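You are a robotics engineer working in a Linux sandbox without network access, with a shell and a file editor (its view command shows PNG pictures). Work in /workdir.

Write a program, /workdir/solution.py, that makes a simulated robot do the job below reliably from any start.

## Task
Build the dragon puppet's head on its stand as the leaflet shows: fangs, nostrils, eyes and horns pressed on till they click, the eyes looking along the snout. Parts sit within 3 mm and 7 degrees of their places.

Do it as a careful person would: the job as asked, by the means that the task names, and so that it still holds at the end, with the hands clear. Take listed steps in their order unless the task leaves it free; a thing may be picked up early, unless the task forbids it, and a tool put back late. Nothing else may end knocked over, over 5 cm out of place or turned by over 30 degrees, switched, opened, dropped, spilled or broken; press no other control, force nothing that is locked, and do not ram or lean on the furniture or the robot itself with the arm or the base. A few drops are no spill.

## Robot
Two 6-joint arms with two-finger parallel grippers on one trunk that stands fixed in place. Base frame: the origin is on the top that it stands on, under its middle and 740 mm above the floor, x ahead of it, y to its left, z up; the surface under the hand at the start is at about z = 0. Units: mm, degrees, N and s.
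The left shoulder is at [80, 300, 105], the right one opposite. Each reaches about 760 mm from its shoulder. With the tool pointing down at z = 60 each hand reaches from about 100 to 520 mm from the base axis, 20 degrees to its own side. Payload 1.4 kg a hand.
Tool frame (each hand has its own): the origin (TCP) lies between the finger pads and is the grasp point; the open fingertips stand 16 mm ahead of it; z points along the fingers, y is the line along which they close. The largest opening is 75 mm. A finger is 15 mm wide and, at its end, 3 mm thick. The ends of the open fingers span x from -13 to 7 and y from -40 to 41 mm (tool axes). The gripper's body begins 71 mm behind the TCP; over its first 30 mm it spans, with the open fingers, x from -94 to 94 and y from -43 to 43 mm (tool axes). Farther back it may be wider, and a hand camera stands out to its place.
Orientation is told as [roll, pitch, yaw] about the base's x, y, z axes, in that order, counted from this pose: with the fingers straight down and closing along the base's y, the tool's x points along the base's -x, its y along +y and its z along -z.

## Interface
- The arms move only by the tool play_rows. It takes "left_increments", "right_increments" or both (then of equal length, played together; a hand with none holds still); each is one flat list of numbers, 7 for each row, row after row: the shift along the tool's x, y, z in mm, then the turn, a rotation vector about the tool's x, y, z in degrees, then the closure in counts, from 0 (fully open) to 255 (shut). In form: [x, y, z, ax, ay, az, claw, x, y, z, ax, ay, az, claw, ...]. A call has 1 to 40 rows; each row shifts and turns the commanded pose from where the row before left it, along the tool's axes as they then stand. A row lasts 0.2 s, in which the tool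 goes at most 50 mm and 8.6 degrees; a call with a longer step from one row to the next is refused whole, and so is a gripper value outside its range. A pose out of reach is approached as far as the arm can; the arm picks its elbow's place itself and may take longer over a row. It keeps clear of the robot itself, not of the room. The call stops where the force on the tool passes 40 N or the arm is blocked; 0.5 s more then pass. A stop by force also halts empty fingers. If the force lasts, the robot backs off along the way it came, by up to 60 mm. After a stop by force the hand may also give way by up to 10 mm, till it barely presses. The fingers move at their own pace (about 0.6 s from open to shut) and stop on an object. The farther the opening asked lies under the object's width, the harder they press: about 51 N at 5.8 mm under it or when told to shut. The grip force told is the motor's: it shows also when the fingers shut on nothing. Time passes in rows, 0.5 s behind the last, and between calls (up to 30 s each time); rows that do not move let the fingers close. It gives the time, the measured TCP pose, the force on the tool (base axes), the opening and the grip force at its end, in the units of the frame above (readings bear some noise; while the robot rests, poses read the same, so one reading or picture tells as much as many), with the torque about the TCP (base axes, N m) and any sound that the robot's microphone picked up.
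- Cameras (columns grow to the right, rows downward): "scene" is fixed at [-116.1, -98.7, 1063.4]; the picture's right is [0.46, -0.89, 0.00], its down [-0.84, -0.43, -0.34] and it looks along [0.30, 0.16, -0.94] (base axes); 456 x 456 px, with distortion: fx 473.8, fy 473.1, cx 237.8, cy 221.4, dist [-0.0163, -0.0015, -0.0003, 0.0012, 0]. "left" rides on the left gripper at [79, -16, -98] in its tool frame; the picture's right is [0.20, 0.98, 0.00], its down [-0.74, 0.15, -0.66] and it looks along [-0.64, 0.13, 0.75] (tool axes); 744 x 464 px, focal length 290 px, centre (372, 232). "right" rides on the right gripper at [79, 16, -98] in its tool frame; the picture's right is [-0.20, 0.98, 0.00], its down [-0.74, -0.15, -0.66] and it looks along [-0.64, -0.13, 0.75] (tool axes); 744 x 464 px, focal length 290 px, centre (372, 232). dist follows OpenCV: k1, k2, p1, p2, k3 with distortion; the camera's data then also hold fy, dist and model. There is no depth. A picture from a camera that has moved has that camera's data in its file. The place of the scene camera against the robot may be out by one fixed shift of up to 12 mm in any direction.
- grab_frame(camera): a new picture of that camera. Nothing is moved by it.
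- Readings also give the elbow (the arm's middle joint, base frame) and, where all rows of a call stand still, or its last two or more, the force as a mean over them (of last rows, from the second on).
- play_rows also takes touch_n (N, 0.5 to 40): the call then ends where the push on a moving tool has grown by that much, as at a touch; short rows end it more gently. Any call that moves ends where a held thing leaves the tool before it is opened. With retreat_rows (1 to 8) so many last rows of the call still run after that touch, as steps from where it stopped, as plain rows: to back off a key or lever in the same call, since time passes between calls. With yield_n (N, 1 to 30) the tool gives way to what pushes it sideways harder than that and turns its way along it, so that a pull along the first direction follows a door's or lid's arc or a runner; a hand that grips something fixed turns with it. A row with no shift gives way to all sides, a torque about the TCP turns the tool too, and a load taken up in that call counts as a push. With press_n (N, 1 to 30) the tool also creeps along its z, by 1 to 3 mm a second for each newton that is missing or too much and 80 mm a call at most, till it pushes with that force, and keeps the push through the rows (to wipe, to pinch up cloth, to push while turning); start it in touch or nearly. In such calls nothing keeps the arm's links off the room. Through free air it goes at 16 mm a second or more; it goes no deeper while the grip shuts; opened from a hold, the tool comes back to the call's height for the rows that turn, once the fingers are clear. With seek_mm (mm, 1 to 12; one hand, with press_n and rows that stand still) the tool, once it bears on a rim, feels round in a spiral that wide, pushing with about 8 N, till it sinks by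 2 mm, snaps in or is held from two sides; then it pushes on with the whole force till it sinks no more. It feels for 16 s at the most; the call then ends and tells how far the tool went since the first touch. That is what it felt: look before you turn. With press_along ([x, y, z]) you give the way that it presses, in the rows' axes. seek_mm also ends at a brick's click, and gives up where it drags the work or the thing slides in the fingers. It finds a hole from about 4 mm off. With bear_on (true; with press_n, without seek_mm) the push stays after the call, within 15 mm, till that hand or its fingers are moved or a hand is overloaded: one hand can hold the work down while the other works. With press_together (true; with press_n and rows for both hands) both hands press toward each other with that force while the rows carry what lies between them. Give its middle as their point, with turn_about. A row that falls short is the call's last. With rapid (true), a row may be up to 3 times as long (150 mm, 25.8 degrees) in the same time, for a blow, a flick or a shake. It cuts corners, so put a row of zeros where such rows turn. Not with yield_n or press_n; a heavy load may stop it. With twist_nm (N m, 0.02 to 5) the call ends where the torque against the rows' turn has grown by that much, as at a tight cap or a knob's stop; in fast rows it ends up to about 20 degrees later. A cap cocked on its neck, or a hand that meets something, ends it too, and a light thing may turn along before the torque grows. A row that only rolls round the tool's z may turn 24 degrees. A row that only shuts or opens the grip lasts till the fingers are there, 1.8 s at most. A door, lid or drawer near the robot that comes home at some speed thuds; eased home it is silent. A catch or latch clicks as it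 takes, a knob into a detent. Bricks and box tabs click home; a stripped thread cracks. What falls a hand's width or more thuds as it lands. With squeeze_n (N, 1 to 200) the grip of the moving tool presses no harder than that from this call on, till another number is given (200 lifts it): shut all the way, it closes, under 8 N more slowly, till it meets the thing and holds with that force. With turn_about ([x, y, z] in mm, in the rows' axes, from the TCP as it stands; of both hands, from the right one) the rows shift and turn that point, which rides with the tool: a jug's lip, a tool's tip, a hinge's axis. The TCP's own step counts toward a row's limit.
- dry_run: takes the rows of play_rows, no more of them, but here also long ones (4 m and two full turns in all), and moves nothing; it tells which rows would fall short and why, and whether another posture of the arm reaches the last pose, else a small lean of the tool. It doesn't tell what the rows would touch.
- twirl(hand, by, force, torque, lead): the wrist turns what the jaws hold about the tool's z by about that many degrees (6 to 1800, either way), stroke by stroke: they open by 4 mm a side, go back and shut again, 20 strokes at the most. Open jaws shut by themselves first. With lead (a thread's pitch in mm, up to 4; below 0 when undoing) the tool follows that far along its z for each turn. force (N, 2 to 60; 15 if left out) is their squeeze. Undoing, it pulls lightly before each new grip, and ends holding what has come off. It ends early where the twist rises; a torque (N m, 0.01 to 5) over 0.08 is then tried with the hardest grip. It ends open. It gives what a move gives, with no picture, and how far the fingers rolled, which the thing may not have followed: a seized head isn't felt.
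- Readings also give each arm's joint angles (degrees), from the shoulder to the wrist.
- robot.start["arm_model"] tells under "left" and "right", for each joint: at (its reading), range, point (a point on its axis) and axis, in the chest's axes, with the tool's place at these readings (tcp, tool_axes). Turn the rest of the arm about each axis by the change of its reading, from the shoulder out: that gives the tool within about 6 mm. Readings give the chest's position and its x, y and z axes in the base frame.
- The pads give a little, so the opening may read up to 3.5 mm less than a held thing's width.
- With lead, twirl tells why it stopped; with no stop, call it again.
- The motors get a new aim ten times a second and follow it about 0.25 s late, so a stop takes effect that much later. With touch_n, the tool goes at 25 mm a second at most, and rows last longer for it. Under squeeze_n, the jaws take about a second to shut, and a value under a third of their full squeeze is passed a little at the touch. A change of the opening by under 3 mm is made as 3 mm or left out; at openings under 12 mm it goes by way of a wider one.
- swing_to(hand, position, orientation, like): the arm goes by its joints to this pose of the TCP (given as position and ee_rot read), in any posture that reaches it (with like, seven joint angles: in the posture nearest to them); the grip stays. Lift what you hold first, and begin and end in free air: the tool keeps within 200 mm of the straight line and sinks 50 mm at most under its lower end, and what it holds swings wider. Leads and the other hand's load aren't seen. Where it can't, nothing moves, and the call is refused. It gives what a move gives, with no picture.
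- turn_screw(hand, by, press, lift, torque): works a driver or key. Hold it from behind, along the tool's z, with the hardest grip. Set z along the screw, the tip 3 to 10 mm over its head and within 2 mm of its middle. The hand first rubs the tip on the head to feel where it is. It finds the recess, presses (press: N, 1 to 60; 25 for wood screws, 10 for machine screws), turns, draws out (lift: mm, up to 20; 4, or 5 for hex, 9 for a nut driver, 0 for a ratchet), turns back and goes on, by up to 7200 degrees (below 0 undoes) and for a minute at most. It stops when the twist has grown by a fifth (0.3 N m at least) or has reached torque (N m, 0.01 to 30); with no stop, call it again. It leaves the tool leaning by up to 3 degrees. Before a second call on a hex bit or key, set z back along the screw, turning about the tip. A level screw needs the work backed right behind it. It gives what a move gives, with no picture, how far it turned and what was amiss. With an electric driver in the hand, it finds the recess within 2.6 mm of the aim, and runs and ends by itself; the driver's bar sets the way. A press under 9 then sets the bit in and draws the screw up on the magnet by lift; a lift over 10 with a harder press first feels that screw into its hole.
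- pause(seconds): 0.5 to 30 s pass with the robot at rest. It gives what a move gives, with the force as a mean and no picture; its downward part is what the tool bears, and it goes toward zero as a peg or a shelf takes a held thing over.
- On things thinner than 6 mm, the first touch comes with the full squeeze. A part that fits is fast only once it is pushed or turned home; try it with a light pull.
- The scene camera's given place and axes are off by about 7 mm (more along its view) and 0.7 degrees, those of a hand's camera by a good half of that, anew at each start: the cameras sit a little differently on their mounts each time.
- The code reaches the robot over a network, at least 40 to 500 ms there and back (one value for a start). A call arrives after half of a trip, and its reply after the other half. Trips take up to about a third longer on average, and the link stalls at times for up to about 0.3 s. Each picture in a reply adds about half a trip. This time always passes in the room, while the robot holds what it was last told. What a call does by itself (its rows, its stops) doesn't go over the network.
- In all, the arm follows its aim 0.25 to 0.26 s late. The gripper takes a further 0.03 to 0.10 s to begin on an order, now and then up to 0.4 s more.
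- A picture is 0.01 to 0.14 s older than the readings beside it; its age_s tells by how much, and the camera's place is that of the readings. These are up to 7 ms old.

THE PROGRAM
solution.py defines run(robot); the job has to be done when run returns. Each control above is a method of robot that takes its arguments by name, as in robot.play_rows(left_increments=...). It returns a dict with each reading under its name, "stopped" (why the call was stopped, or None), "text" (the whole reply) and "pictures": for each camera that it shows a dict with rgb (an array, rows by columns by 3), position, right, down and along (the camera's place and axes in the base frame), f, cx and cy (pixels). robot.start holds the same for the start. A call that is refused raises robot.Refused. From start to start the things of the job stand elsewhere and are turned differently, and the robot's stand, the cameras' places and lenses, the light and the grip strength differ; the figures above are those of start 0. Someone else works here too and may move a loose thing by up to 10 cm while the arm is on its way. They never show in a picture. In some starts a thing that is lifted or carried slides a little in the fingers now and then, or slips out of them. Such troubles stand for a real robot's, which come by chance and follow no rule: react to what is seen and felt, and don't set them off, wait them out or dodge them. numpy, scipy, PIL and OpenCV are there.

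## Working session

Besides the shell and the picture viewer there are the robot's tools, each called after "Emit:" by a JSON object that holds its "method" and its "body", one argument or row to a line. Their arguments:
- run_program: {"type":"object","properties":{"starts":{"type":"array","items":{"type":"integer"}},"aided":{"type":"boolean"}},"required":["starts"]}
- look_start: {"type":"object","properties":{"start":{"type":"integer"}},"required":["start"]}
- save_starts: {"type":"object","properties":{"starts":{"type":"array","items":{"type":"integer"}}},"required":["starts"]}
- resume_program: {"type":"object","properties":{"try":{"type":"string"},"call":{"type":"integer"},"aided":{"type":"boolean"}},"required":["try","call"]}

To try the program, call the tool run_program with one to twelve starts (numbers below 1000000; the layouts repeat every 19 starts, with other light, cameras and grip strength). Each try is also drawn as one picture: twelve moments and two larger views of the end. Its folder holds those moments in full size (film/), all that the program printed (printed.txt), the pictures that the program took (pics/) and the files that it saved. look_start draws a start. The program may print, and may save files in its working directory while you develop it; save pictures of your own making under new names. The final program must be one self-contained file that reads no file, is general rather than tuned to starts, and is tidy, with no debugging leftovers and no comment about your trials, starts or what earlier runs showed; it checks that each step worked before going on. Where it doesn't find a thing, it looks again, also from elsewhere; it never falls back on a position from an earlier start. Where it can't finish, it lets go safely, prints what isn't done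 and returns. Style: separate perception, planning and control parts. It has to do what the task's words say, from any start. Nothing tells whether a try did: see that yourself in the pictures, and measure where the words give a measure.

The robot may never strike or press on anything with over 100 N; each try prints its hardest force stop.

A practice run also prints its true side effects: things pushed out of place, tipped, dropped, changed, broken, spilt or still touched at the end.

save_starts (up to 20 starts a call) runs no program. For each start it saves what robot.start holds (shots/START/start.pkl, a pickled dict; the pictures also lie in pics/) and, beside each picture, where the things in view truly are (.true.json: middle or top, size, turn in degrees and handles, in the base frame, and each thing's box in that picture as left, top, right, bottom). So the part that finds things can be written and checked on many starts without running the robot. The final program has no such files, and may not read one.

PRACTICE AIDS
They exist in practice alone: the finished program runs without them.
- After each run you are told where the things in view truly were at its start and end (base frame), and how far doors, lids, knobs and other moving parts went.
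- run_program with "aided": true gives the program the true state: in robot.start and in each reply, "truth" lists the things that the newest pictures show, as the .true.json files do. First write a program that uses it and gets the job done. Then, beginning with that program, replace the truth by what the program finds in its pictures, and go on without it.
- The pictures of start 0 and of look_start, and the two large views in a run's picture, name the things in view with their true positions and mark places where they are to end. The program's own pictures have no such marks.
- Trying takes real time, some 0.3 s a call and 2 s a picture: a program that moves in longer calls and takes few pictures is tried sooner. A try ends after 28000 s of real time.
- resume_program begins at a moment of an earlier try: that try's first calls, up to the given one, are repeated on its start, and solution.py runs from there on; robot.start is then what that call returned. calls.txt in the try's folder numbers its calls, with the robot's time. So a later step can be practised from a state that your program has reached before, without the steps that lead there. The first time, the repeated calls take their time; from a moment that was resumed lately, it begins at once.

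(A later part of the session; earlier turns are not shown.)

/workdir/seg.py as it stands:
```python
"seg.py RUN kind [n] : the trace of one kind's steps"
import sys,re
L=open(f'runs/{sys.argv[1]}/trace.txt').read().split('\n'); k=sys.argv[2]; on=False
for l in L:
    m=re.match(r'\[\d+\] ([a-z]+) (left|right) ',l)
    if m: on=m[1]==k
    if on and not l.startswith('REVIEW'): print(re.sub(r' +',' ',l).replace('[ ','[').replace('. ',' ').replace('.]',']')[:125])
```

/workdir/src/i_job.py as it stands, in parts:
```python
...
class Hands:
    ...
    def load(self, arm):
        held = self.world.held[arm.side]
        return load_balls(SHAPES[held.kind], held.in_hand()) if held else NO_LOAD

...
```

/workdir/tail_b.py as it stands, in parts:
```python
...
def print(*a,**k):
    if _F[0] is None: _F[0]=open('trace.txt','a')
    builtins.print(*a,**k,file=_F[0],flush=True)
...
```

```bash
cd /workdir && for r in 19 22 23 24 25 26 28 30 33 37 21; do echo "== $r"; python3 seg.py 027_start$r pin | cut -c1-150 | grep -v REVIEW | grep -v JUMP | head -28; done 2>&1 | head -230
```

```text
== 19
[514] pin right seat 2.8 lean 15 19 w 15.8 29.8 at [354 -79 12] to [385 -17 92]
[532] pin right ground 3.6 lean 14 2 w 15.8 29.8 at [352 -80 42] to [124 -79 3]
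[545] pin right seat 1.7 lean 18 33 w 15.8 29.8 at [123 -80 3] to [385 -17 92]
[564] pin right seat 1.4 lean 19 32 w 15.8 29.8 at [123 -77 15] to [385 -17 92]
[568] found [0.5 0.47] [-0 1 0.1 0.7 0.1 -1.1]
[592] aligned [-2.6 1.8 51.2] [-2.4 -1.4 1.6] F [-1 0 0] 
[595] wiggled [-8.3 10 47.4] [-1.5 -1.1 3 ] F [0 1 -0] 
[596] lowered [-5.4 5.6 46.4] [-1.6 -1.4 2.7] F [-1 -1 -1] 
[598] found [0.51 0.43] [-0.1 -1 0.2 0.5 -0.1 -1.7]
[623] aligned [-4.5 3.6 53.2] [-2.5 -1.3 2.4] F [-0 1 1] 
[626] wiggled [-8.2 11.2 48.3] [-1.3 -1.2 2.9] F [0 1 0] 
[627] lowered [-5.6 6.3 47 ] [-1.6 -1.4 2.6] F [-1 0 -0] 
[629] found [0.46 0.46] [-0 0.9 0 0.1 0 -1 ]
[654] aligned [-7.4 4.8 51.5] [-1.8 -0.9 2.8] F [-1 0 0] 
[657] wiggled [-10.2 12 47.8] [-1.8 -1 3.5] F [0 2 -0] 
[658] lowered [-9 5.9 47.6] [-1.9 -1 3.1] F [-1 -1 0] 
[660] found [0.46 0.44] [0 1.1 0 -0.2 0 -1.3]
pin: the pin does not go in
[662] pin right seat 1.3 lean 30 62 w 15.8 29.8 at [315 -33 75] to [387 -15 92]
[667] found [0.46 0.19] [0.1 1.8 -0.1 0.7 0.1 -1.7]
[691] aligned [-5.9 9.2 52.8] [-1.4 -0.1 1.4] F [-0 -0 0] 
[694] wiggled [-8.9 15.4 48.6] [-1.5 -0.8 2.4] F [1 0 -0] 
[695] lowered [-6.7 11.7 45.9] [-0.7 -0.5 1.8] F [0 -0 -2] 
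[697] found [0.41 0.19] [0.1 1.7 -0.1 0.6 0.1 -0.9]
[722] aligned [-7.5 9.5 51.7] [-1.8 0.9 1.5] F [0 0 -1] 
[725] wiggled [-9.7 14.1 47.8] [-1.6 -0.7 2.3] F [0 0 1] 
[726] lowered [-7.3 11.9 46.5] [-0.5 -0.3 1.3] F [0 0 -1] 
[728] found [0.37 0.18] [0 1.6 0 0.5 0 -1.3]
== 22
[597] pin left ground 4.0 lean 5 5 w 15.8 29.8 at [230 -115 13] to [128 -102 3]
[628] pin right seat 1.9 lean 20 74 w 15.8 29.8 at [130 -102 4] to [387 -1 93]
[647] pin right ground 3.8 lean 20 2 w 15.8 29.8 at [128 -104 48] to [323 -251 12]
[663] pin right seat 1.8 lean 20 74 w 15.8 29.8 at [322 -255 13] to [387 -1 93]
[683] found [0.26 0.43] [-0 0.2 0.1 -0.2 0 1.8]
[687] aligned [-0.3 -0.3 49.6] [0.3 0.4 -0 ] F [0 1 -1] 
[696] lowered [0.2 -0.1 -1 ] [-0.2 0 -0 ] F [-1 -1 1] 
[698] inserted [-1.4 -0.4 0.2] [0.1 0.1 -0.4] F [-1 -1 1] 
CHECK pin 0.45 [-0.6 -0 0.1 -0.3 0 -0 ] 0.5 [-0.4 0.1 0.3 -1.2 0.6 -0.1]
== 23
[593] pin right ground 4.0 lean 4 1 w 15.8 29.8 at [173 164 10] to [283 -90 12]
[626] pin right seat 2.1 lean 21 74 w 15.8 29.8 at [282 -89 14] to [377 117 93]
[650] found [0.45 0.21] [0.1 0.7 -0.3 1.5 -0.1 -0.3]
[661] aligned [0.5 -0.2 47.9] [0 -0.6 0.1] F [-0 -0 1] 
[670] lowered [-0.5 -0.3 -0.8] [-0.1 -0.2 -0.2] F [-1 -0 1] 
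[672] inserted [-0.8 -0.2 2 ] [-0.3 -0.4 -0.2] F [-1 -0 1] 
CHECK pin 0.48 [0.1 0 0.7 -0.3 0.7 -0.5] 1.1 [-0.3 0.2 -0.1 -1.2 0.3 -0.1]
== 24
[624] pin right seat 1.9 lean 13 73 w 15.8 29.8 at [307 -24 13] to [395 -24 92]
[643] found [0.36 0.37] [-0.1 0.3 0.4 -0.5 0.3 -0.2]
[659] aligned [0.4 0.2 49.7] [0 -0.9 -0.3] F [-0 -0 0] 
[663] wiggled [0.8 0.3 38.3] [-0.2 0.1 0.1] F [0 1 -1] 
[670] lowered [0.1 1.5 1.6] [0 -0.3 -0.1] F [-4 -4 2] 
[672] inserted [-1.1 -0 3.9] [-0.4 1.3 0.2] F [-4 -4 2] 
CHECK pin 0.53 [-0.5 0 -0.9 0.2 3.7 -0.2] 4.0 [-0.9 -0.2 0.1 0.5 -1.2 -0.5]
[676] pin left seat 2.4 lean 92 92 w 15.8 29.8 at [394 -23 91] to [397 -23 91]
[702] pressed [-5.7 -0 6.3] [-0.2 1 0.9] F [0 -1 1] 
 l3@82.9 l5@82.8 l10@83.4 l8@83.6 l2@83.5
CHECK pin 0.18 [-0.6 -0 0.8 -1.7 1.5 -1 ] 3.0 [-0.7 0.6 2.2 0.8 -1.2 -1.6]
CHECK pin 0.77 [-1.2 -0 3.1 -3.6 4 -1.9] 7.3 [-0.4 0.5 -0.2 0.1 0.9 0.5]
[710] pin right seat 1.7 lean 87 87 w 15.8 29.8 at [391 -23 93] to [395 -23 93]
[727] pressed [-0.9 2.6 -1.2] [-1.4 -0.6 0 ] F [0 1 -0] 
 r1@101.4 r1@101.2
CHECK pin 0.63 [-0.9 0.1 -0.8 1.5 2.8 -1.6] 4.1 [-1.1 -0.4 1.3 -1 -1.1 0.2]
[731] pin right seat 3.4 lean 88 88 w 15.8 29.8 at [396 -24 92] to [399 -24 92]
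[750] pressed [-1.4 -1 1.5] [-1.5 0.1 -0.1] F [1 1 0] 
 r2@103.2 r3@104.4 r1@104.0
CHECK pin 0.64 [-0.8 -0 1.2 -0.5 1.1 -2.5] 3.4 [-2 -0.1 0.2 -0.2 -0.1 0.4]
[754] pin left seat 3.4 lean 91 91 w 15.8 29.8 at [395 -23 93] to [396 -23 93]
CHECK pin 0.75 [-1.1 -0.1 3.5 -3 0.9 -0.4] 5.2 [-0.2 -0.1 1.5 -0.9 -0.2 0.2]
pin: the pin is not in the grip
[777] pin right seat 2.7 lean 81 81 w 15.8 29.8 at [398 -24 92] to [399 -24 92]
CHECK pin 0.21 [0.3 -0 0.7 -2.2 -0.2 0.7] 2.8 [-1.1 0.3 -0.1 0.6 -0.2 0.7]
== 25
[558] pin right seat 3.6 lean 33 76 w 15.8 24.8 at [207 24 13] to [383 -19 93]
[576] found [0.18 0.57] [-0 0.8 -0 -0.4 0 0.3]
[587] aligned [0.6 -0.1 49.8] [0.1 -0.5 -0.1] F [-0 1 1] 
[596] lowered [0.3 0.7 -0.9] [-0 -0.1 -0.2] F [-2 -1 -1] 
[598] inserted [-0.7 0.5 -0.1] [-0.1 0.9 -0.2] F [-2 -1 -1] 
CHECK pin 0.7 [0 -0.1 0.7 -2.3 0.1 0 ] 2.6 [-0.8 -0.3 0.5 2.1 0 0.2]
== 26
[944] pin right seat 2.6 lean 13 84 w 15.8 29.8 at [310 -55 12] to [401 -20 92]
[962] pin right ground 3.6 lean 13 15 w 15.8 29.8 at [307 -58 45] to [238 -138 12]
[974] pin right seat 2.1 lean 11 73 w 15.8 29.8 at [239 -141 13] to [401 -20 92]
[994] found [0.36 0.41] [-0 0.4 0 0.9 0.1 -0.5]
[1013] aligned [-0.3 -0 48.8] [-0.1 0.2 0.1] F [0 0 0] 
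pin: there is no room for the hand with the pin
[1015] pin right ground 4.2 lean 72 4 w 15.8 29.8 at [343 -26 96] to [287 28 12]
[1032] pin right seat 3.3 lean 18 33 w 15.8 29.8 at [285 31 13] to [402 -20 93]
[1048] found [0.64 0 ] [-0.1 -0.2 0.2 0.2 -0.2 -0.6]
[1050] found [0.64 0 0 ] [-0.1 -0.1 0.2 0.2 -0.2 -0.6]
[1051] found [0.64 0 0 0 ] [-0.1 -0.1 0.2 0.2 -0.2 -0.6]
[1055] aligned [0.2 -0.1 49.1] [-0.2 -0.2 -0 ] F [-0 -1 0] 
[1062] wiggled [-0.8 -0.3 20.5] [0.3 0 0.5] F [-1 2 1] 
[1065] wiggled [-0.4 0.2 13.9] [0.2 0 0.4] F [0 1 0] 
[1068] lowered [-0.4 0.2 0.4] [0.3 -0.1 0.7] F [-2 1 0] 
[1070] found [0.3 0 ] [-0 0.1 0 -0.2 0 -0.1]
[1070] inserted [-1.6 0.7 0.6] [1.4 -0.3 0.9] F [-2 1 0] 
CHECK pin 0.63 [-0.8 0 -0.4 -0.3 1.2 -0 ] 1.4 [-0.3 -0 -0.5 -0.1 0 0 ]
== 28
[553] pin right seat 2.0 lean 14 73 w 15.8 29.8 at [303 29 12] to [397 0 93]
[576] found [0.36 0.35] [-0.2 0.9 0.4 0.1 0.2 -0.1]
[580] aligned [-0.1 0.3 49.1] [0 -0.5 0.2] F [-0 -0 0] 
[583] wiggled [0.8 1 42 ] [0.1 -0.1 0.1] F [-0 2 -0] 
[593] lowered [0.7 0.7 -0.8] [-0 -0.3 0.1] F [-1 -1 -0] 
[595] found [0 0.34] [0 0.2 -0 0.3 -0 -0.3]
[595] inserted [0.7 -0.1 -0.1] [0.3 -0.8 0 ] F [-1 -1 -0] 
CHECK pin 0.55 [-0.2 0 0.7 -0.3 0.1 -0.1] 0.7 [0.1 0.1 0.6 0 0.3 -0.4]
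== 30
[499] pin right ground 5.3 lean 26 23 w 15.8 29.8 at [334 -83 12] to [256 -202 12]
[526] pin right seat 1.9 lean 0 84 w 15.8 29.8 at [255 -202 12] to [390 -11 92]
[540] pin right ground 4.0 lean 5 22 w 15.8 29.8 at [254 -206 48] to [215 -160 11]
[553] pin right seat 1.9 lean 1 84 w 15.8 29.8 at [216 -160 13] to [390 -11 92]
[567] pin right ground 3.8 lean 1 6 w 15.8 29.8 at [215 -160 41] to [258 -201 12]
[582] pin right seat 1.9 lean 0 84 w 15.8 29.8 at [257 -197 12] to [390 -11 92]
[597] pin right ground 4.0 lean 2 21 w 15.8 29.8 at [256 -200 47] to [219 -173 11]
[613] pin right seat 1.9 lean 0 84 w 15.8 29.8 at [223 -175 13] to [390 -11 92]
[630] found [0.44 0.26] [-0 2.8 0.7 0.1 0.2 0 ]
[637] aligned [0 -0.3 48.9] [-0.1 -0.8 -0.4] F [1 -0 1] 
[640] wiggled [0.9 0.9 43 ] [0.3 -0.8 0 ] F [-1 0 -0] 
[649] lowered [0.4 1.1 1.4] [0.7 -0.9 -0.2] F [-1 -1 0] 
[651] inserted [1.4 -0.2 3.6] [0.1 -1.2 -0.3] F [-1 -1 0] 
CHECK pin 0.58 [-0.6 -0 -0.3 -0 3.6 -0.4] 3.7 [0 -0.3 0.6 -0.7 0.2 0.1]
[655] pin right seat 1.9 lean 89 89 w 15.8 29.8 at [388 -11 92] to [392 -11 92]
[673] pressed [-1.9 -0.2 2 ] [-1.4 0.7 -0.1] F [1 -0 -0] 
 r2@89.4 r8@89.0 r6@89.1 r1@88.9
CHECK pin 0.55 [-0.6 0.1 -1.1 2.3 2.9 -0.1] 4.3 [-0.3 -0.4 1.7 -1.3 -1.9 -0.1]
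[677] pin left seat 2.0 lean 91 91 w 15.8 29.8 at [392 -11 91] to [395 -11 91]
[694] pressed [-1.4 0.5 2.3] [-0.4 -0.3 0 ] F [0 -0 1] 
 l2@86.8 l6@86.8 l1@86.4
CHECK pin 0.56 [-0.1 -0.1 0.9 -2.4 2.1 -0.3] 3.7 [0.1 0.2 2.3 -1.5 -2.2 -1.2]
[698] pin right seat 2.6 lean 90 90 w 15.8 29.8 at [395 -11 91] to [397 -11 91]
[713] pressed [0.7 0.2 0.5] [-0.8 -0.4 -0.5] F [0 1 0] 
 r3@88.2 r4@88.6 r1@89.0
CHECK pin 0.54 [-0.7 0.2 0.8 -2.1 1 0.7] 2.8 [-0.1 -0.8 2 1 -1.2 -0.9]
== 33
[592] pin right ground 5.8 lean 13 13 w 5.0 19.0 at [229 -57 12] to [229 -22 12]
[619] pin right ground 4.1 lean 1 1 w 15.8 29.8 at [226 -23 13] to [273 83 12]
[646] pin left seat 2.2 lean 47 53 w 15.8 29.8 at [272 84 13] to [387 -113 92]
[660] found [0.38 0.42] [-0 -0.8 -0 0 -0 -0.1]
[664] aligned [-0.2 -0.5 49.1] [0.4 -0.1 0 ] F [-0 1 -0] 
[672] lowered [-0.1 0 -1.3] [-0.1 0 -0.2] F [-2 1 1] 
[674] inserted [-0.1 0.8 -0.5] [0.9 0.3 -0.1] F [-2 1 1] 
CHECK pin 0.66 [-0.1 0.1 -0.4 0.3 -0.1 -0.2] 0.7 [-0.7 -0.1 0.4 -0.7 0.4 -0.7]
== 37
[557] pin left ground 5.0 lean 27 26 w 15.8 29.8 at [261 -73 12] to [218 -114 12]
[577] pin left ground 3.8 lean 26 32 w 15.8 29.8 at [259 -73 36] to [279 414 12]
[590] pin left seat 2.8 lean 27 65 w 15.8 24.8 at [277 413 12] to [380 -12 92]
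[611] found [0.68 0.42] [0.1 -0.7 -0.1 0.4 -0.2 -0.5]
[614] aligned [-0.4 -0.1 49.1] [-0.1 0.6 0.2] F [-0 2 -1] 
[623] lowered [-0.5 0.3 -1.2] [0.1 0.1 -0.3] F [-2 1 -1] 
[625] inserted [-0.4 -1.4 0.3] [-0.5 -0.3 -0.4] F [-2 1 -1] 
CHECK pin 0.8 [0.2 0.3 0.6 -0.4 0.7 -0 ] 1.0 [0.3 -0.3 0.2 0.6 0 0.5]
== 21
[619] pin right seat 3.7 lean 40 62 w 15.8 24.8 at [302 82 13] to [397 86 93]
[640] found [0.1 0.46] [-0 -1.6 -0 0.8 -0 -0.9]
[662] aligned [-0.9 -0 50.4] [0.5 1.3 0.4] F [-0 -0 1] 
[665] wiggled [4 2.1 45.7] [0.7 -1.1 -0.1] F [-0 1 -1] 
[666] lowered [3.4 2.5 45.7] [0.7 -1.3 0 ] F [-1 -0 -1] 
[668] found [0.52 0.37] [-0.1 -1.6 -0.1 1 0.2 -1 ]
[681] aligned [-0.3 0.3 49.5] [0.1 0 0.1] F [-1 -1 0] 
[684] wiggled [1.9 0.8 46.5] [0.5 -0.7 0.5] F [-1 0 0] 
[685] lowered [1.8 1 46.1] [0.4 -0.8 0.1] F [-1 -0 1] 
[687] found [0.45 0.29] [-0 -2.4 -0 0.9 0.1 -1 ]
[703] aligned [0 -0.5 49.2] [0.3 0.2 -0.2] F [-1 -0 0] 
[712] lowered [0.9 0.8 2 ] [0.7 -0.4 -0.1] F [-2 -2 0] 
[714] inserted [2.2 1.5 1.7] [0.8 -2.1 -0.1] F [-2 -2 0] 
CHECK pin 0.8 [0.1 -0.1 0.3 -0.2 1.8 -0.6] 2.0 [-0.5 0.2 0.2 0.4 0.1 -0.4]
crest: no way to get at the crest
crest: no way to get at the crest
crest: no way to get at the crest
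crest: no way to get at the crest
crest: no way to get at the crest
crest: no way to get at the crest
crest: no way to get at the crest
crest: no way to get at the crest
crest: no way to get at the crest
crest: no way to get at the crest
crest: no way to get at the crest
crest: no way to get at the crest
crest: no way to get at the crest
crest: no way to get at the crest
```

```bash
cd /workdir && cat lg.py | head -30; python3 lg.py 027_start19 585 598 | cut -c1-260; cat src/a_geometry.py | sed -n 1,226p
```

```text
"lg.py RUN lo hi [kind] : calls of a logged try; with a kind, that kind's truth as it changes"
import sys,glob,pickle,numpy as np
np.set_printoptions(suppress=True,linewidth=190,precision=1)
def load(run):
    d=sorted(glob.glob(f'runs/{run}'))[-1]; log=pickle.load(open(d+'/log.pkl','rb'))
    end=max(int(f.split('ck_')[1].split('_')[0]) for f in glob.glob(d+'/ck_*')); return log,end-len(log)
if __name__=='__main__':
    log,first=load(sys.argv[1]); lo,hi=int(sys.argv[2]),int(sys.argv[3]); kinds=sys.argv[4:]; last={}
    for i,(name,k,r) in enumerate(log,first+1):
        if not lo<=i<=hi: continue
        if kinds:
            T=r.get('truth') or []; T=T['things'] if isinstance(T,dict) else T
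            for kind in kinds:
                s=' '.join(f"{np.array(t['centre'])}y{t.get('yaw',t.get('turn'))}t{t.get('tilt')}" for t in T if kind in t['name'])
                if s and s!=last.get(kind): print(i,kind,s); last[kind]=s
        elif name=='grab_frame': print(i,'pic',k['camera'][0])
        else:
            key=[a for a in k if 'incr' in a][0]; s=key.split('_')[0]; rows=np.array(k[key]).reshape(-1,7)
            print(i,s[0],len(rows),f"{np.linalg.norm(rows[:,:3],axis=1).sum():.0f}mm",np.array(r[s+'_position']),'o',r[s+'_opening'],'F',np.array(r[s+'_contact_force']).round(),r.get('heard') or '',(r['stopped'] or '')[:60],'REACH' if 'out of reach' in r['text'] else '')
585 pic r
586 pic l
587 r 7 9mm [263.1  -2.6 107.8] o 14.3 F [ 0.  0. -1.]   
588 r 11 15mm [262.9  -2.5 108.8] o 14.3 F [-0.  1. -1.]   
589 r 11 12mm [263.2  -3.5 107.4] o 14.3 F [ 0. -1. -1.]   
590 r 10 11mm [262.8  -3.2 109.1] o 14.3 F [-1.  0.  0.]   
591 pic r
592 pic l
593 r 11 19mm [268.7  -6.  107.2] o 14.3 F [-2. -2. -1.]   
594 r 40 167mm [264.8  -1.9 103.3] o 14.3 F [ 0. -0.  1.]   
595 r 5 9mm [267.8  -9.3 101.5] o 14.3 F [ 0.  1. -0.]   
596 r 13 23mm [268.9  -7.  105.9] o 14.3 F [-1. -1. -1.]   
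597 pic r
598 pic l
"""Builds the dragon puppet's head on its stand with two arms.

Parts of the program, in order: geometry and kinematics, the kit's shapes,
perception, planning, control, and the job itself. Units are mm, degrees, N.
"""
import collections
import contextlib
import functools
import itertools
import math

import cv2
import numpy as np
from scipy.spatial import ConvexHull, cKDTree
from scipy.spatial.transform import Rotation

# ======================================================================
# Geometry and kinematics
# ======================================================================

X, Y, Z = np.eye(3)
SIDES = ("left", "right")
SIGN = {"left": 1, "right": -1}
OTHER = {"left": "right", "right": "left"}
RANDOM = np.random.default_rng(0)
TOOL_DOWN = np.diag([-1.0, 1.0, -1.0])

ARM_BASE = np.array([60.0, 300.0, 105.0])
SHOULDER, UPPER_ARM, FOREARM, WRIST, HAND, TCP_OFFSET = 20.0, 264.0, 252.25, 74.0, 166.3, 44.0
ELBOW_BEND = 13.77
JOINT_LOW = np.array([-100.0, -88.0, 33.0, -88.0, 10.0, -118.0])
JOINT_HIGH = np.array([100.0, 118.0, 175.0, 88.0, 170.0, 118.0])
STIFFNESS = np.radians([80.0, 80.0, 80.0, 10.0, 10.0, 10.0])


class Trouble(Exception):
    """A step did not come off and has to be tried anew or given up."""


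class NoWay(Trouble):
    """No way was found to where an arm should go."""


class NoGrip(Trouble):
    """A part cannot be gripped as it lies."""


class NotFound(Trouble):
    """A part is nowhere to be seen."""


class OutOfReach(Trouble):
    """The robot would not take an arm all the way."""


class Blocked(Trouble):
    """An arm has met something on its way."""


def unit(v):
    v = np.asarray(v, float)
    return v / np.maximum(np.linalg.norm(v, axis=-1, keepdims=True), 1e-12)


def norm(v):
    return np.linalg.norm(v, axis=-1)


def turn(vector):
    """Rotation matrix of a rotation vector in degrees."""
    return cv2.Rodrigues(np.radians(np.asarray(vector, float)))[0]


def turn_vector(rotation):
    return Rotation.from_matrix(rotation[..., :3, :3]).as_rotvec(degrees=True)


def angle_between(a, b):
    return math.degrees(math.acos(np.clip(unit(a) @ unit(b), -1, 1)))


def turn_onto(a, b):
    """Smallest rotation that takes direction a to direction b."""
    axis = np.cross(a, b)
    if norm(axis) < 1e-9:
        axis = np.cross(a, X if abs(unit(a)[0]) < 0.9 else Y)
    return turn(unit(axis) * angle_between(a, b))


def pose(rotation=None, position=(0, 0, 0)):
    out = np.eye(4)
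    if rotation is not None:
        out[:3, :3] = rotation
    out[:3, 3] = position
    return out


def shifted(frame, shift):
    return pose(frame[:3, :3], frame[:3, 3] + shift)


def turned_about(frame, rotation, point):
    return pose(rotation @ frame[:3, :3], point + rotation @ (frame[:3, 3] - point))


def inverse(frame):
    return pose(frame[:3, :3].T, -frame[:3, :3].T @ frame[:3, 3])


def apply(frame, points):
    return np.asarray(points, float) @ frame[:3, :3].T + frame[:3, 3]


def blend(a, b, share):
    rotation = a[:3, :3] @ turn(turn_vector(a[:3, :3].T @ b[:3, :3]) * share)
    return pose(rotation, a[:3, 3] + (b[:3, 3] - a[:3, 3]) * share)


def gap(a, b):
    """Distance and angle between two poses."""
    return norm(a[:3, 3] - b[:3, 3]), norm(turn_vector(a[:3, :3].T @ b[:3, :3]))


def arm_base(side):
    return ARM_BASE * [1, SIGN[side], 1]


def forward(side, joints):
    """Tool poses, and points and axes of the six joints, for joint angles of shape (..., 6)."""
    s = SIGN[side]
    q = np.radians(joints)[..., None]
    heading = -s * q[..., 0, :]
    out = np.cos(heading) * X + np.sin(heading) * Y
    across = np.cos(heading) * Y - np.sin(heading) * X

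    def leaning(angle):
        return np.sin(angle) * out + np.cos(angle) * Z

    pitch = q[..., 1, :] + q[..., 2, :] + q[..., 3, :]
    base = arm_base(side) + 0 * out
    shoulder = base + SHOULDER * out
    elbow = shoulder + UPPER_ARM * leaning(q[..., 1, :])
    wrist = elbow + FOREARM * leaning(q[..., 1, :] + q[..., 2, :] - math.radians(ELBOW_BEND))
    hand = wrist + WRIST * leaning(pitch)
    swing, roll = s * (q[..., 4, :] - math.pi / 2), -s * q[..., 5, :]
    hinge = leaning(pitch + math.pi / 2)
    z = np.cos(swing) * leaning(pitch) + np.sin(swing) * across
    sideways = np.cos(swing) * across - np.sin(swing) * leaning(pitch)
    x = np.cos(roll) * hinge + np.sin(roll) * sideways
    y = np.cos(roll) * sideways - np.sin(roll) * hinge
    tool = np.zeros(out.shape[:-1] + (4, 4))
    tool[..., :3, :] = np.stack([x, y, z, hand + HAND * z + TCP_OFFSET * x], -1)
    tool[..., 3, 3] = 1
    points = np.stack([base, shoulder, elbow, wrist, hand, hand], -2)
    axes = np.stack([-s * Z + 0 * out, across, across, across, -s * hinge, -s * z], -2)
    return tool, points, axes


def backward(side, tool):
    """Joint angles for tool poses of shape (..., 4, 4); out of reach, the elbow comes out straight."""
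    s = SIGN[side]
    x, z = tool[..., :3, 0], tool[..., :3, 2]
    hand = tool[..., :3, 3] - HAND * z - TCP_OFFSET * x - arm_base(side)
    heading = np.arctan2(hand[..., 1], hand[..., 0])
    cos, sin = np.cos(heading), np.sin(heading)
    z_out, z_across = z[..., 0] * cos + z[..., 1] * sin, z[..., 1] * cos - z[..., 0] * sin
    x_out, x_across = x[..., 0] * cos + x[..., 1] * sin, x[..., 1] * cos - x[..., 0] * sin
    swing = np.arcsin(np.clip(z_across, -1, 1))
    pitch = np.arctan2(z_out, z[..., 2]) % (2 * math.pi)
    x_along = x_out * np.sin(pitch) + x[..., 2] * np.cos(pitch)
    roll = np.arctan2(np.cos(swing) * x_across - np.sin(swing) * x_along,
                      x_out * np.cos(pitch) - x[..., 2] * np.sin(pitch))
    reach = np.hypot(hand[..., 0], hand[..., 1]) - SHOULDER - WRIST * np.sin(pitch)
    height = hand[..., 2] - WRIST * np.cos(pitch)
    bend = np.arccos(np.clip((reach ** 2 + height ** 2 - UPPER_ARM ** 2 - FOREARM ** 2)
                             / (2 * UPPER_ARM * FOREARM), -1, 1))
    shoulder = np.arctan2(reach, height) - np.arctan2(FOREARM * np.sin(bend), UPPER_ARM + FOREARM * np.cos(bend))
    elbow = bend + math.radians(ELBOW_BEND)
    return np.degrees(np.stack([-s * heading, shoulder, elbow, pitch - shoulder - elbow,
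                                math.pi / 2 + s * swing, -s * roll], -1))


def joint_margin(joints):
    return np.minimum(joints - JOINT_LOW, JOINT_HIGH - joints).min(-1)


def joint_torques(chain, point, force):
    """Torques (N m) that a force at a point of the tool puts on the joints."""
    _, points, axes = chain
    lever = np.asarray(point)[..., None, :] - points
    return (np.cross(lever, np.asarray(force)[..., None, :]) * axes).sum(-1) / 1000


def weight_torques(side, joints):
    """Torques (N m) of the arm's own weight."""
    tool, points, axes = forward(side, joints)
    _, shoulder, elbow, wrist, hand, _ = np.moveaxis(points, -2, 0)
    camera = tool[..., :3, 3] + tool[..., :3, :3] @ [79.0, 0.0, -98.0]
    masses = ((1.0, (shoulder + 2 * elbow) / 3, 2), (1.0, (elbow + 2 * wrist) / 3, 3), (0.4, hand, 4),
              (0.7, hand + 70 * tool[..., :3, 2], 6), (0.08, camera, 6))
    total = 0
    for mass, centre, joints_before in masses:
        torque = (np.cross(centre[..., None, :] - points, -Z) * axes).sum(-1)
        total = total + mass * 9.81e-3 * torque * (np.arange(6) < joints_before)
    return total


def frames_along(z, towards):
    """Rotations with the given z axes whose x axes lie as near as can be to towards."""
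    z = unit(z)
    y = unit(np.cross(z, towards))
    return np.stack([np.cross(y, z), y, np.broadcast_to(z, y.shape)], -1)


def poses(rotations, positions):
    out = np.zeros(np.broadcast_shapes(rotations.shape[:-2], np.shape(positions)[:-1]) + (4, 4))
    out[..., :3, :3], out[..., :3, 3], out[..., 3, 3] = rotations, positions, 1
    return out


def moved_by(frames, shifts):
    return poses(frames[..., :3, :3], frames[..., :3, 3] + shifts)


def turns_about(axis, angles):
    return Rotation.from_rotvec(np.asarray(angles, float)[:, None] * axis, degrees=True).as_matrix()
```

```bash
cd /workdir && cat > tmp/j2.py <<'E'
import sys; from lg import *
log,first=load(sys.argv[1]); side=sys.argv[4]
for i,(name,k,r) in enumerate(log,first+1):
    if int(sys.argv[2])<=i<=int(sys.argv[3]) and name!='grab_frame':
        print(i,np.array(r[side+'_joint angles']),np.array(r[side+'_position']),np.array(r[side+'_ee_rot']),np.array(r[side+'_elbow']))
E
PYTHONPATH=.:$PYTHONPATH python3 tmp/j2.py 027_start19 565 596 right; PYTHONPATH=.:$PYTHONPATH python3 tmp/j2.py 027_start19 688 696 right;
```

```text
565 [ 77.8  12.9   0.  103.6  63.2 122.  -98. ] [252.5  -1.8 114.6] [  4.7  31.7 177.1] [  77.2 -223.2  362. ]
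567 [ 77.9  12.9   0.  103.6  63.3 122.  -98. ] [251.7  -1.6 114.9] [  4.7  31.7 177.2] [  76.  -223.1  361.9]
569 [  75.    14.9    0.    98.7   66.6  117.4 -100.1] [259.9   2.1 115. ] [  5.4  26.9 176.4] [  83.1 -215.   359.9]
570 [  75.    15.     0.    98.6   66.6  117.4 -100.1] [260.    2.2 115.1] [  5.4  26.9 176.4] [  83.1 -215.   359.9]
571 [  74.8   14.9    0.    99.    66.8  117.5 -100.1] [261.  -1. 114.] [  6.1  26.9 176.5] [  83.1 -215.   359.9]
572 [  74.7   14.9    0.    99.6   66.9  117.7 -100.5] [260.6  -3.3 112.4] [  6.9  26.9 177.3] [  83.1 -215.   359.9]
575 [  74.6   15.6    0.    99.6   66.7  117.9 -101.2] [262.1  -3.1 108.3] [  8.   26.9 178.2] [  84.  -212.   359.2]
576 [  74.6   15.5    0.    99.7   66.7  118.  -101.1] [262.4  -3.5 108.9] [  7.9  27.1 178.1] [  83.9 -213.   359. ]
577 [  74.6   15.6    0.    99.8   66.5  118.  -101.1] [262.1  -3.3 107.9] [  7.9  27.  178.1] [  84.1 -212.1  359. ]
578 [  74.6   15.6    0.    99.8   66.5  118.  -101.3] [262.5  -3.  107.8] [  8.   27.  178.3] [  84.1 -212.1  359. ]
581 [  74.7   15.2    0.    99.9   66.5  118.  -101. ] [261.7  -3.6 109.2] [  7.6  27.1 178. ] [  84.1 -214.   360.1]
582 [  74.5   15.6    0.    99.7   66.5  117.6 -101.2] [261.8  -3.1 107.4] [  7.8  26.6 178. ] [  84.  -212.   359.1]
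583 [  74.6   15.6    0.    99.8   66.6  117.9 -101. ] [261.9  -3.9 107.5] [  8.1  26.9 178.1] [  84.  -212.   359.1]
584 [  74.6   15.6    0.    99.8   66.7  117.8 -101.2] [261.8  -3.9 107.4] [  8.1  26.8 178.3] [  84.  -212.   359.1]
587 [  74.8   15.2    0.   100.7   65.3  118.9 -100.9] [263.1  -2.6 107.8] [  7.2  28.1 177.8] [  83.  -213.9  359.9]
588 [  74.9   15.1    0.   100.7   65.3  119.  -101.2] [262.9  -2.5 108.8] [  7.3  28.1 178.2] [  83.  -213.9  359.9]
589 [  74.8   15.6    0.   100.4   65.8  119.  -100.8] [263.2  -3.5 107.4] [  7.9  28.  178.1] [  84. -212.  359.]
590 [  74.9   14.8    0.   101.    65.2  119.  -101. ] [262.8  -3.2 109.1] [  7.1  28.2 178. ] [  83.  -216.2  360. ]
593 [  73.6   15.3    0.   100.5   65.6  118.6 -102.2] [268.7  -6.  107.2] [  8.1  27.5 178.2] [  85.2 -214.   360.1]
594 [  74.4   16.2    0.   100.3   65.4  118.5 -101.9] [264.8  -1.9 103.3] [  8.5  27.4 178.9] [  84.9 -210.1  359.1]
595 [  73.6   15.5    0.   101.6   65.1  118.6 -101.9] [267.8  -9.3 101.5] [  8.8  27.4 178.2] [  85.9 -213.1  359.1]
596 [  73.6   15.5    0.   100.7   65.6  118.6 -102.4] [268.9  -7.  105.9] [  8.6  27.5 178.5] [  85.9 -213.1  359.1]
688 [ 59.1 -24.2   0.  164.5 -27.2  85.7 -99.5] [261.7 -23.3 107.1] [-66.8   7.1 156.8] [  15.  -375.8  346. ]
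689 [ 59.3 -24.    0.  164.4 -27.4  86.1 -99.1] [261.7 -22.8 107. ] [-66.9   6.9 156.5] [  15.1 -375.   345.8]
692 [ 56.9 -23.2   0.  163.5 -27.   83.7 -99.7] [269.5 -23.3 108.1] [-66.7   6.4 156.6] [  13.9 -370.1  347.9]
693 [ 59.5 -21.6   0.  164.  -29.7  86.1 -99.4] [263.5 -17.9 105.3] [-67.1   7.1 156.7] [  20.9 -366.2  351.2]
694 [  56.9  -22.9    0.   164.8  -28.    83.7 -101.1] [267.3 -27.1 100.9] [-65.9   7.6 157.1] [  15.2 -369.2  348.1]
695 [  56.5  -22.9    0.   163.5  -26.8   83.2 -100.2] [270.  -24.6 105.4] [-66.2   6.6 156.9] [  13.9 -368.9  347.9]
```

```bash
cd /workdir && cat src/f_space.py
```

```text
# ======================================================================
# Planning: keeping clear, paths and viewpoints
# ======================================================================

FAR = 36.0
ROOMY = 14.0
CRUISE = 80.0
NO_LOAD = np.zeros((0, 4))
BLANK = np.zeros((464, 744, 0))


@functools.cache
def finger_balls(s):
    tip = np.vstack([block(-4.5, 6.8, 0, 2.6 * s, FINGERTIP, FINGERTIP), block(-34, 7, 0, 8.4 * s, -18, -18)])
    end = np.vstack([block(-4.5, 6.8, 0, 2.6 * s, FINGERTIP, FINGERTIP), block(-18, 7, 0, 5.3 * s, 0, 0)])
    rest = [level(hull.skin(20), 2.5) for hull in FINGERS[s].hulls[1:]]
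    return np.vstack([level(Hull(end).skin(4.5), 0.0), level(Hull(tip).skin(10), 0.0)] + rest)


def hand_balls(side, opening, spare=0.0):
    """The hand as a cloud of balls. Those behind the fingers' ends are grown by spare."""
    fingers = [finger_balls(s) + [0, s * opening / 2, 0, 0] for s in (1, -1)]
    balls = np.vstack(fingers + [PALM.balls(26, 6.0), CAMERA_BOX[side].balls(22, 5.0)])
    return level(balls[:, :3], balls[:, 3] + spare * (balls[:, 3] > 0))


def load_balls(shape, in_hand):
    balls = shape.balls(max(5.0, round(shape.radius / 7)), 0.0)
    return level(apply(in_hand, balls[:, :3]), 0.0)


def from_segment(points, start, end):
    along = (end - start)[:, None]
    offset = points - start[:, None]
    share = np.clip((offset * along).sum(-1) / (along * along).sum(-1), 0, 1)
    return norm(offset - along * share[..., None])


class Space:
    """The things that one arm has to keep clear of, and the poses of its tool at which something went wrong."""

    def __init__(self, errors, bodies, mishaps=()):
        self.errors, self.bodies, self.mishaps, self.boxes = errors, bodies, mishaps, []
        for body in bodies:
            frame = body.pose()
            for hull in body.shape.hulls:
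                centre, extent = apply(frame, hull.centre), np.abs(frame[:3, :3]) @ hull.half
                self.boxes.append((centre, frame[:3, :3], hull.half, hull.rounding, extent))
        self.centres = np.array([box[0] for box in self.boxes])
        self.extents = np.array([box[4] for box in self.boxes])

    def wariness(self, tools):
        """What speaks against tool poses for being like those of mishaps."""
        cost = np.zeros(len(tools))
        for mishap in self.mishaps:
            turned = 3 - (tools[:, :3, :3] * mishap[:3, :3]).sum((1, 2))
            cost += 3 * np.exp(-(norm(tools[:, :3, 3] - mishap[:3, 3]) / 40) ** 2 - turned / 0.25)
        return cost

    def distances(self, points, limit=FAR):
        """Distance from each point to the nearest thing, up to a limit."""
        flat = points.reshape(-1, 3)
        out = np.full(len(flat), limit)
        if not len(flat):
            return out.reshape(points.shape[:-1])
        low, high = self.centres - self.extents - limit, self.centres + self.extents + limit
        columns = np.ascontiguousarray(flat.T)
        for index in np.nonzero((low < columns.max(1)).all(1) & (high > columns.min(1)).all(1))[0]:
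            near = np.nonzero((columns[2] < high[index, 2]) & (columns[1] > low[index, 1]) & (columns[1] < high[index, 1])
                              & (columns[0] > low[index, 0]) & (columns[0] < high[index, 0]))[0]
            if len(near):
                centre, axes, half, rounding, _ = self.boxes[index]
                x, y, z = (np.abs((flat[near] - centre) @ axes) - half + [rounding, rounding, 0]).T
                side = np.hypot(np.maximum(x, 0), np.maximum(y, 0)) + np.minimum(np.maximum(x, y), 0) - rounding
                distance = np.hypot(np.maximum(side, 0), np.maximum(z, 0)) + np.minimum(np.maximum(side, z), 0)
                out[near] = np.minimum(out[near], distance)
        return out.reshape(points.shape[:-1])

    def clearance(self, joints, opening, load=NO_LOAD, spare=0.0):
        """The least gap of the arm, its hand and its load for each row of joint readings."""
        joints = np.atleast_2d(joints)
        if not len(joints):
            return np.zeros(0)
        tool, points, axes = self.errors.chain_at(joints)
        base, shoulder, elbow, wrist, hand, _ = np.moveaxis(points, 1, 0)
        balls = np.vstack([hand_balls(self.errors.side, opening, spare), load])
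        centres = balls[:, :3] @ tool[:, :3, :3].transpose(0, 2, 1) + tool[:, None, :3, 3]
        gaps = [(self.distances(centres) - balls[:, 3]).min(1)]
        links = [shoulder + (elbow - shoulder) * k for k in np.linspace(0.4, 1, 5)]
        links += [elbow + (wrist - elbow) * k for k in np.linspace(0.15, 1, 7)]
        links += [(wrist + hand) / 2] + [hand + k * axes[:, 4] for k in (-35, 0, 35)]
        gaps.append(self.distances(np.stack(links, 1), FAR + 46).min(1) - 46 - 2 * spare)
        # With the wrist over the base's axis, the tool's pose no longer tells the joints.
        gaps.append(((hand - base) * unit(shoulder - base)).sum(1) - 70)
        coarse = np.arange(0, len(balls), 3)
        for start, end, radius in ((base - 105 * Z, base + 10 * Z, 90), (shoulder, elbow, 52),
                                   (elbow, elbow + 0.75 * (wrist - elbow), 34)):
            gaps.append(from_segment(centres[:, coarse], start, end).min(1) - radius)
        return np.min(gaps, 0)


LEVERS = np.array([7.0, 8.0, 7.0, 4.5, 3.5, 2.5])


def stretch(a, b):
    """About how far (mm) the arm's parts go between two postures."""
    return norm((a - b) * LEVERS)


def between(a, b, step):
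    return a + (b - a) * np.linspace(0, 1, int(stretch(a, b) / step) + 2)[:, None]


def find_path(space, start, goal, opening, load, room):
    """Corners of a clear path of the joints. Near its ends it may be as tight as they are."""
    ends = np.array([start, goal])
    tight = np.minimum(space.clearance(ends, opening, load) - 1.0, room)

    def clear(a, b):
        joints = between(a, b, 14)
        away = stretch(joints[:, None], ends)
        needed = np.minimum(room, np.minimum(tight + 0.15 * away, np.maximum(tight, 0) + 0.06 * away).min(1))
        return all((space.clearance(joints[k::4], opening, load) > needed[k::4]).all() for k in (2, 0, 1, 3))

    if clear(start, goal):
        return [start, goal]
    trees = [[(start, None)], [(goal, None)]]

    def grow(tree, towards, most):
        node = tree[int(np.argmin(stretch(np.array([node[0] for node in tree]), towards)))]
        distance = stretch(node[0], towards)
        joints = node[0] + (towards - node[0]) * min(1.0, most / max(distance, 1e-6))
        if not clear(node[0], joints):
            return None
        tree.append((joints, node))
        return tree[-1]

    def trace(node):
        return [] if node is None else trace(node[1]) + [node[0]]

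    for attempt in range(1200):
        tree, other = trees[attempt % 2], trees[1 - attempt % 2]
        centre = tree[0][0] + (other[0][0] - tree[0][0]) * RANDOM.random() ** 2 + [0, -10, -5, -5, 0, 0]
        towards = np.clip(centre + RANDOM.normal(size=6) * RANDOM.uniform(4, 40), JOINT_LOW + 3, JOINT_HIGH - 3)
        new = grow(tree, towards, RANDOM.uniform(40, 320))
        met = new and grow(other, new[0], np.inf)
        if met:
            path = trace(new) + trace(met)[-2::-1]
            return shortened(path if attempt % 2 == 0 else path[::-1], clear)
    raise NoWay("no clear path")


def shortened(path, clear):
    out, index = [path[0]], 0
    while index < len(path) - 1:
        index = next(k for k in range(len(path) - 1, index, -1) if k == index + 1 or clear(path[index], path[k]))
        out.append(path[index])
    return out


def raised(space, joints, opening, load, room):
    """The posture straight above at which the hand and its load pass over what lies about, and their height."""
    tool = space.errors.chain_at(joints)[0]
    lowest = apply(tool, np.vstack([hand_balls(space.errors.side, opening), load])[:, :3])[:, 2].min()
    rises = np.linspace(0, max(CRUISE - lowest, 0), 9)
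    postures = space.errors.joints_for(moved_by(tool, rises[:, None] * Z))
    gaps = space.clearance(postures, opening, load)
    clear = reachable(postures, 1) & (gaps > np.minimum(gaps[0] - 0.5 + 0.05 * rises, room))
    last = int(np.cumprod(clear[1:]).sum())
    return postures[last] if rises[last] > 1 else joints, lowest + rises[last]


def high_path(space, start, goal, opening, load, room):
    """A clear path that keeps high over the table, where things may lie that are not known."""
    if not reachable(goal, -4) or space.clearance(goal, opening, load)[0] < -1:
        raise NoWay("there is no room at the goal")
    if stretch(start, goal) < 90:
        return find_path(space, start, goal, opening, load, room)
    ends, heights = zip(*(raised(space, joints, opening, load, room) for joints in (start, goal)))
    floor = Shape([Hull(block(150, 900, -900, 900, -50, min(*heights, CRUISE) - room - 10))])
    higher = Space(space.errors, space.bodies + [fixed("unknown", floor, np.eye(4))])
    if (higher.clearance(ends, opening, load) > np.minimum(space.clearance(ends, opening, load), room) - 0.5).all():
        space = higher
    path = [start] + find_path(space, *ends, opening, load, room) + [goal]
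    return [start] + [joints for before, joints in zip(path, path[1:]) if joints is not before]


def way_out(space, start, opening, load):
    """A posture near by with more room round it, for an arm that is hemmed in."""
    steps = 30 * unit(RANDOM.normal(size=(150, 6))) / LEVERS
    gaps = sum(space.clearance(start + share * steps, opening, load) / share for share in (0.25, 0.5, 1))
    return start + steps[np.argmax(gaps + 10 * np.minimum(joint_margin(start + steps), 2))]


def reachable(joints, margin=3.0):
    return joint_margin(joints) > margin


def viewpoints(errors, targets, distances, flattest, count=12000):
    """Joint readings at which the hand's camera has one of the targets in the open part of its picture."""
    rise = RANDOM.uniform(math.sin(math.radians(flattest)), 1, count)
    bearing = RANDOM.uniform(0, 2 * math.pi, count)
    back = np.c_[np.sqrt(1 - rise ** 2)[:, None] * np.c_[np.cos(bearing), np.sin(bearing)], rise]
    ray = np.c_[RANDOM.uniform(-0.55, 0.55, count), RANDOM.uniform(-0.55, -0.3, count), np.ones(count)]
    axes = frames_along(-back, RANDOM.normal(size=(count, 3))) @ frames_along(ray, X).transpose(0, 2, 1)
    eyes = targets[RANDOM.integers(len(targets), size=count)] + back * RANDOM.uniform(*distances, count)[:, None]
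    cameras = poses(axes, eyes)
    joints = errors.joints_for(cameras @ inverse(errors.mount))
    good = reachable(joints, 4)
    return joints[good], cameras[good]


def in_open_view(cameras, points):
    """For each camera and point, whether it lies in the part of the picture that the hand leaves open."""
    local = (points - cameras[:, None, :3, 3]) @ cameras[:, :3, :3]
    across, down = (local[..., k] / np.maximum(local[..., 2], 1) for k in (0, 1))
    return (local[..., 2] > 40) & (np.abs(across) < 1.2) & (down > -0.74) & (down < np.maximum(-0.2, np.abs(across) - 0.62))


def covering_views(spaces, cells, distances, times, most, room, seen_from=()):
    """A few postures (side, joints) from which each of the cells is seen the given number of times."""
    options = []
    for side, space in spaces.items():
        joints, cameras = (found[:350] for found in viewpoints(space.errors, cells, distances, 45))
        good = space.clearance(joints, 75) > room
        options += [(side, *pair) for pair in zip(joints[good], cameras[good])]
    if not options:
        return []
    cameras = np.array([option[2] for option in options])
    sight = cameras[:, None, :3, 3] - cells
    worth = in_open_view(cameras, cells) * (unit(sight)[..., 2] > 0.5) * np.clip(2.6 - 1.6 * norm(sight) / distances[1], 0, 1)
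    placed = [(body.shape, body.pose()) for body in seen_from]
    if placed:
        for row, camera in zip(worth, cameras):
            shown = np.nonzero(row)[0]
            row[shown[hidden(camera[:3, 3], cells[shown], placed)]] = 0
    count, chosen = np.zeros(len(cells)), []
    while len(chosen) < most:
        gain = worth @ np.clip(times - count, 0, None) ** 2
        best = gain.argmax()
        if gain[best] < 0.004 * len(cells):
            break
        chosen.append(options[best][:2])
        count += worth[best]
        alike = (unit(sight) * unit(sight[best])).sum(-1)
        worth = worth * np.where(worth[best] > 0, np.clip((1 - alike) / 0.1, 0, 1), 1)
    return chosen


def telling(view, bodies, placed, origin):
    """What a view tells of a common turn (radians, about origin) and shift of the bodies: an information matrix."""
    total = np.zeros((6, 6))
    for body in bodies:
        outline = Outline(view, body, placed, spacing=4.0, most=90)
        if len(outline.local):
            outline.targets = outline.pixels
            rows = outline.misfit()[1]
            rows[:, :3] -= np.cross(origin, rows[:, 3:])
            total += rows.T @ rows / 0.5 ** 2 / (1 + len(rows) / 30)
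    return total


def telling_views(space, opening, part, anchors, around, count, taken=(), room=ROOMY):
    """Postures from which an arm's camera tells most about where a part lies against the anchors.

    around lists all bodies that may be in the way, and taken the views that there are already.
    """
    errors, shape = space.errors, part.shape
    keys = apply(part.pose(), shape.points[shape.points[:, 2] < 12] if anchors else shape.points)
    origin = keys.mean(0)
    levers = np.concatenate([np.cross(np.eye(3), (keys - origin)[:, None]), np.tile(np.eye(3), (len(keys), 1, 1))], 1)
    worth = (levers @ levers.transpose(0, 2, 1)).mean(0) + np.diag([40.0] * 3 + [0.0] * 3)
    placed = [(body.shape, body.pose()) for body in around]

    def gain(view, placed):
        own = telling(view, [part], placed, origin)
        rest = telling(view, anchors, placed, origin) + np.diag([0.004 ** -2] * 3 + [0.7 ** -2] * 3)
        return own - own @ np.linalg.solve(own + rest, own)

    known = np.diag([0.08 ** -2] * 3 + [3.0 ** -2] * 3)
    known = known + sum(gain(view, [(body.shape, body.pose()) for body in view.bodies]) for view in taken)
    near = 95 + 0.4 * shape.radius
    joints, cameras = (found[:700] for found in viewpoints(errors, origin[None], (near, near + 130), 8, 20000))
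    clear = np.nonzero(space.clearance(joints, opening) > room)[0][:70]
    gains = []
    for camera in cameras[clear]:
        hand = hand_bodies(Frame(camera @ inverse(errors.mount)), opening)
        gains.append(gain(View(BLANK, 290.0, (372, 232), Frame(camera)), placed + [(body.shape, body.pose()) for body in hand]))
    postures = []
    while gains and len(postures) < count:
        best = int(np.argmin([np.trace(worth @ np.linalg.inv(known + each)) for each in gains]))
        postures.append(joints[clear[best]])
        known = known + gains[best]
        apart = norm(cameras[clear, :3, 3] - cameras[clear[best], :3, 3]) > 50
        clear, gains = clear[apart], list(itertools.compress(gains, apart))
    return postures
```

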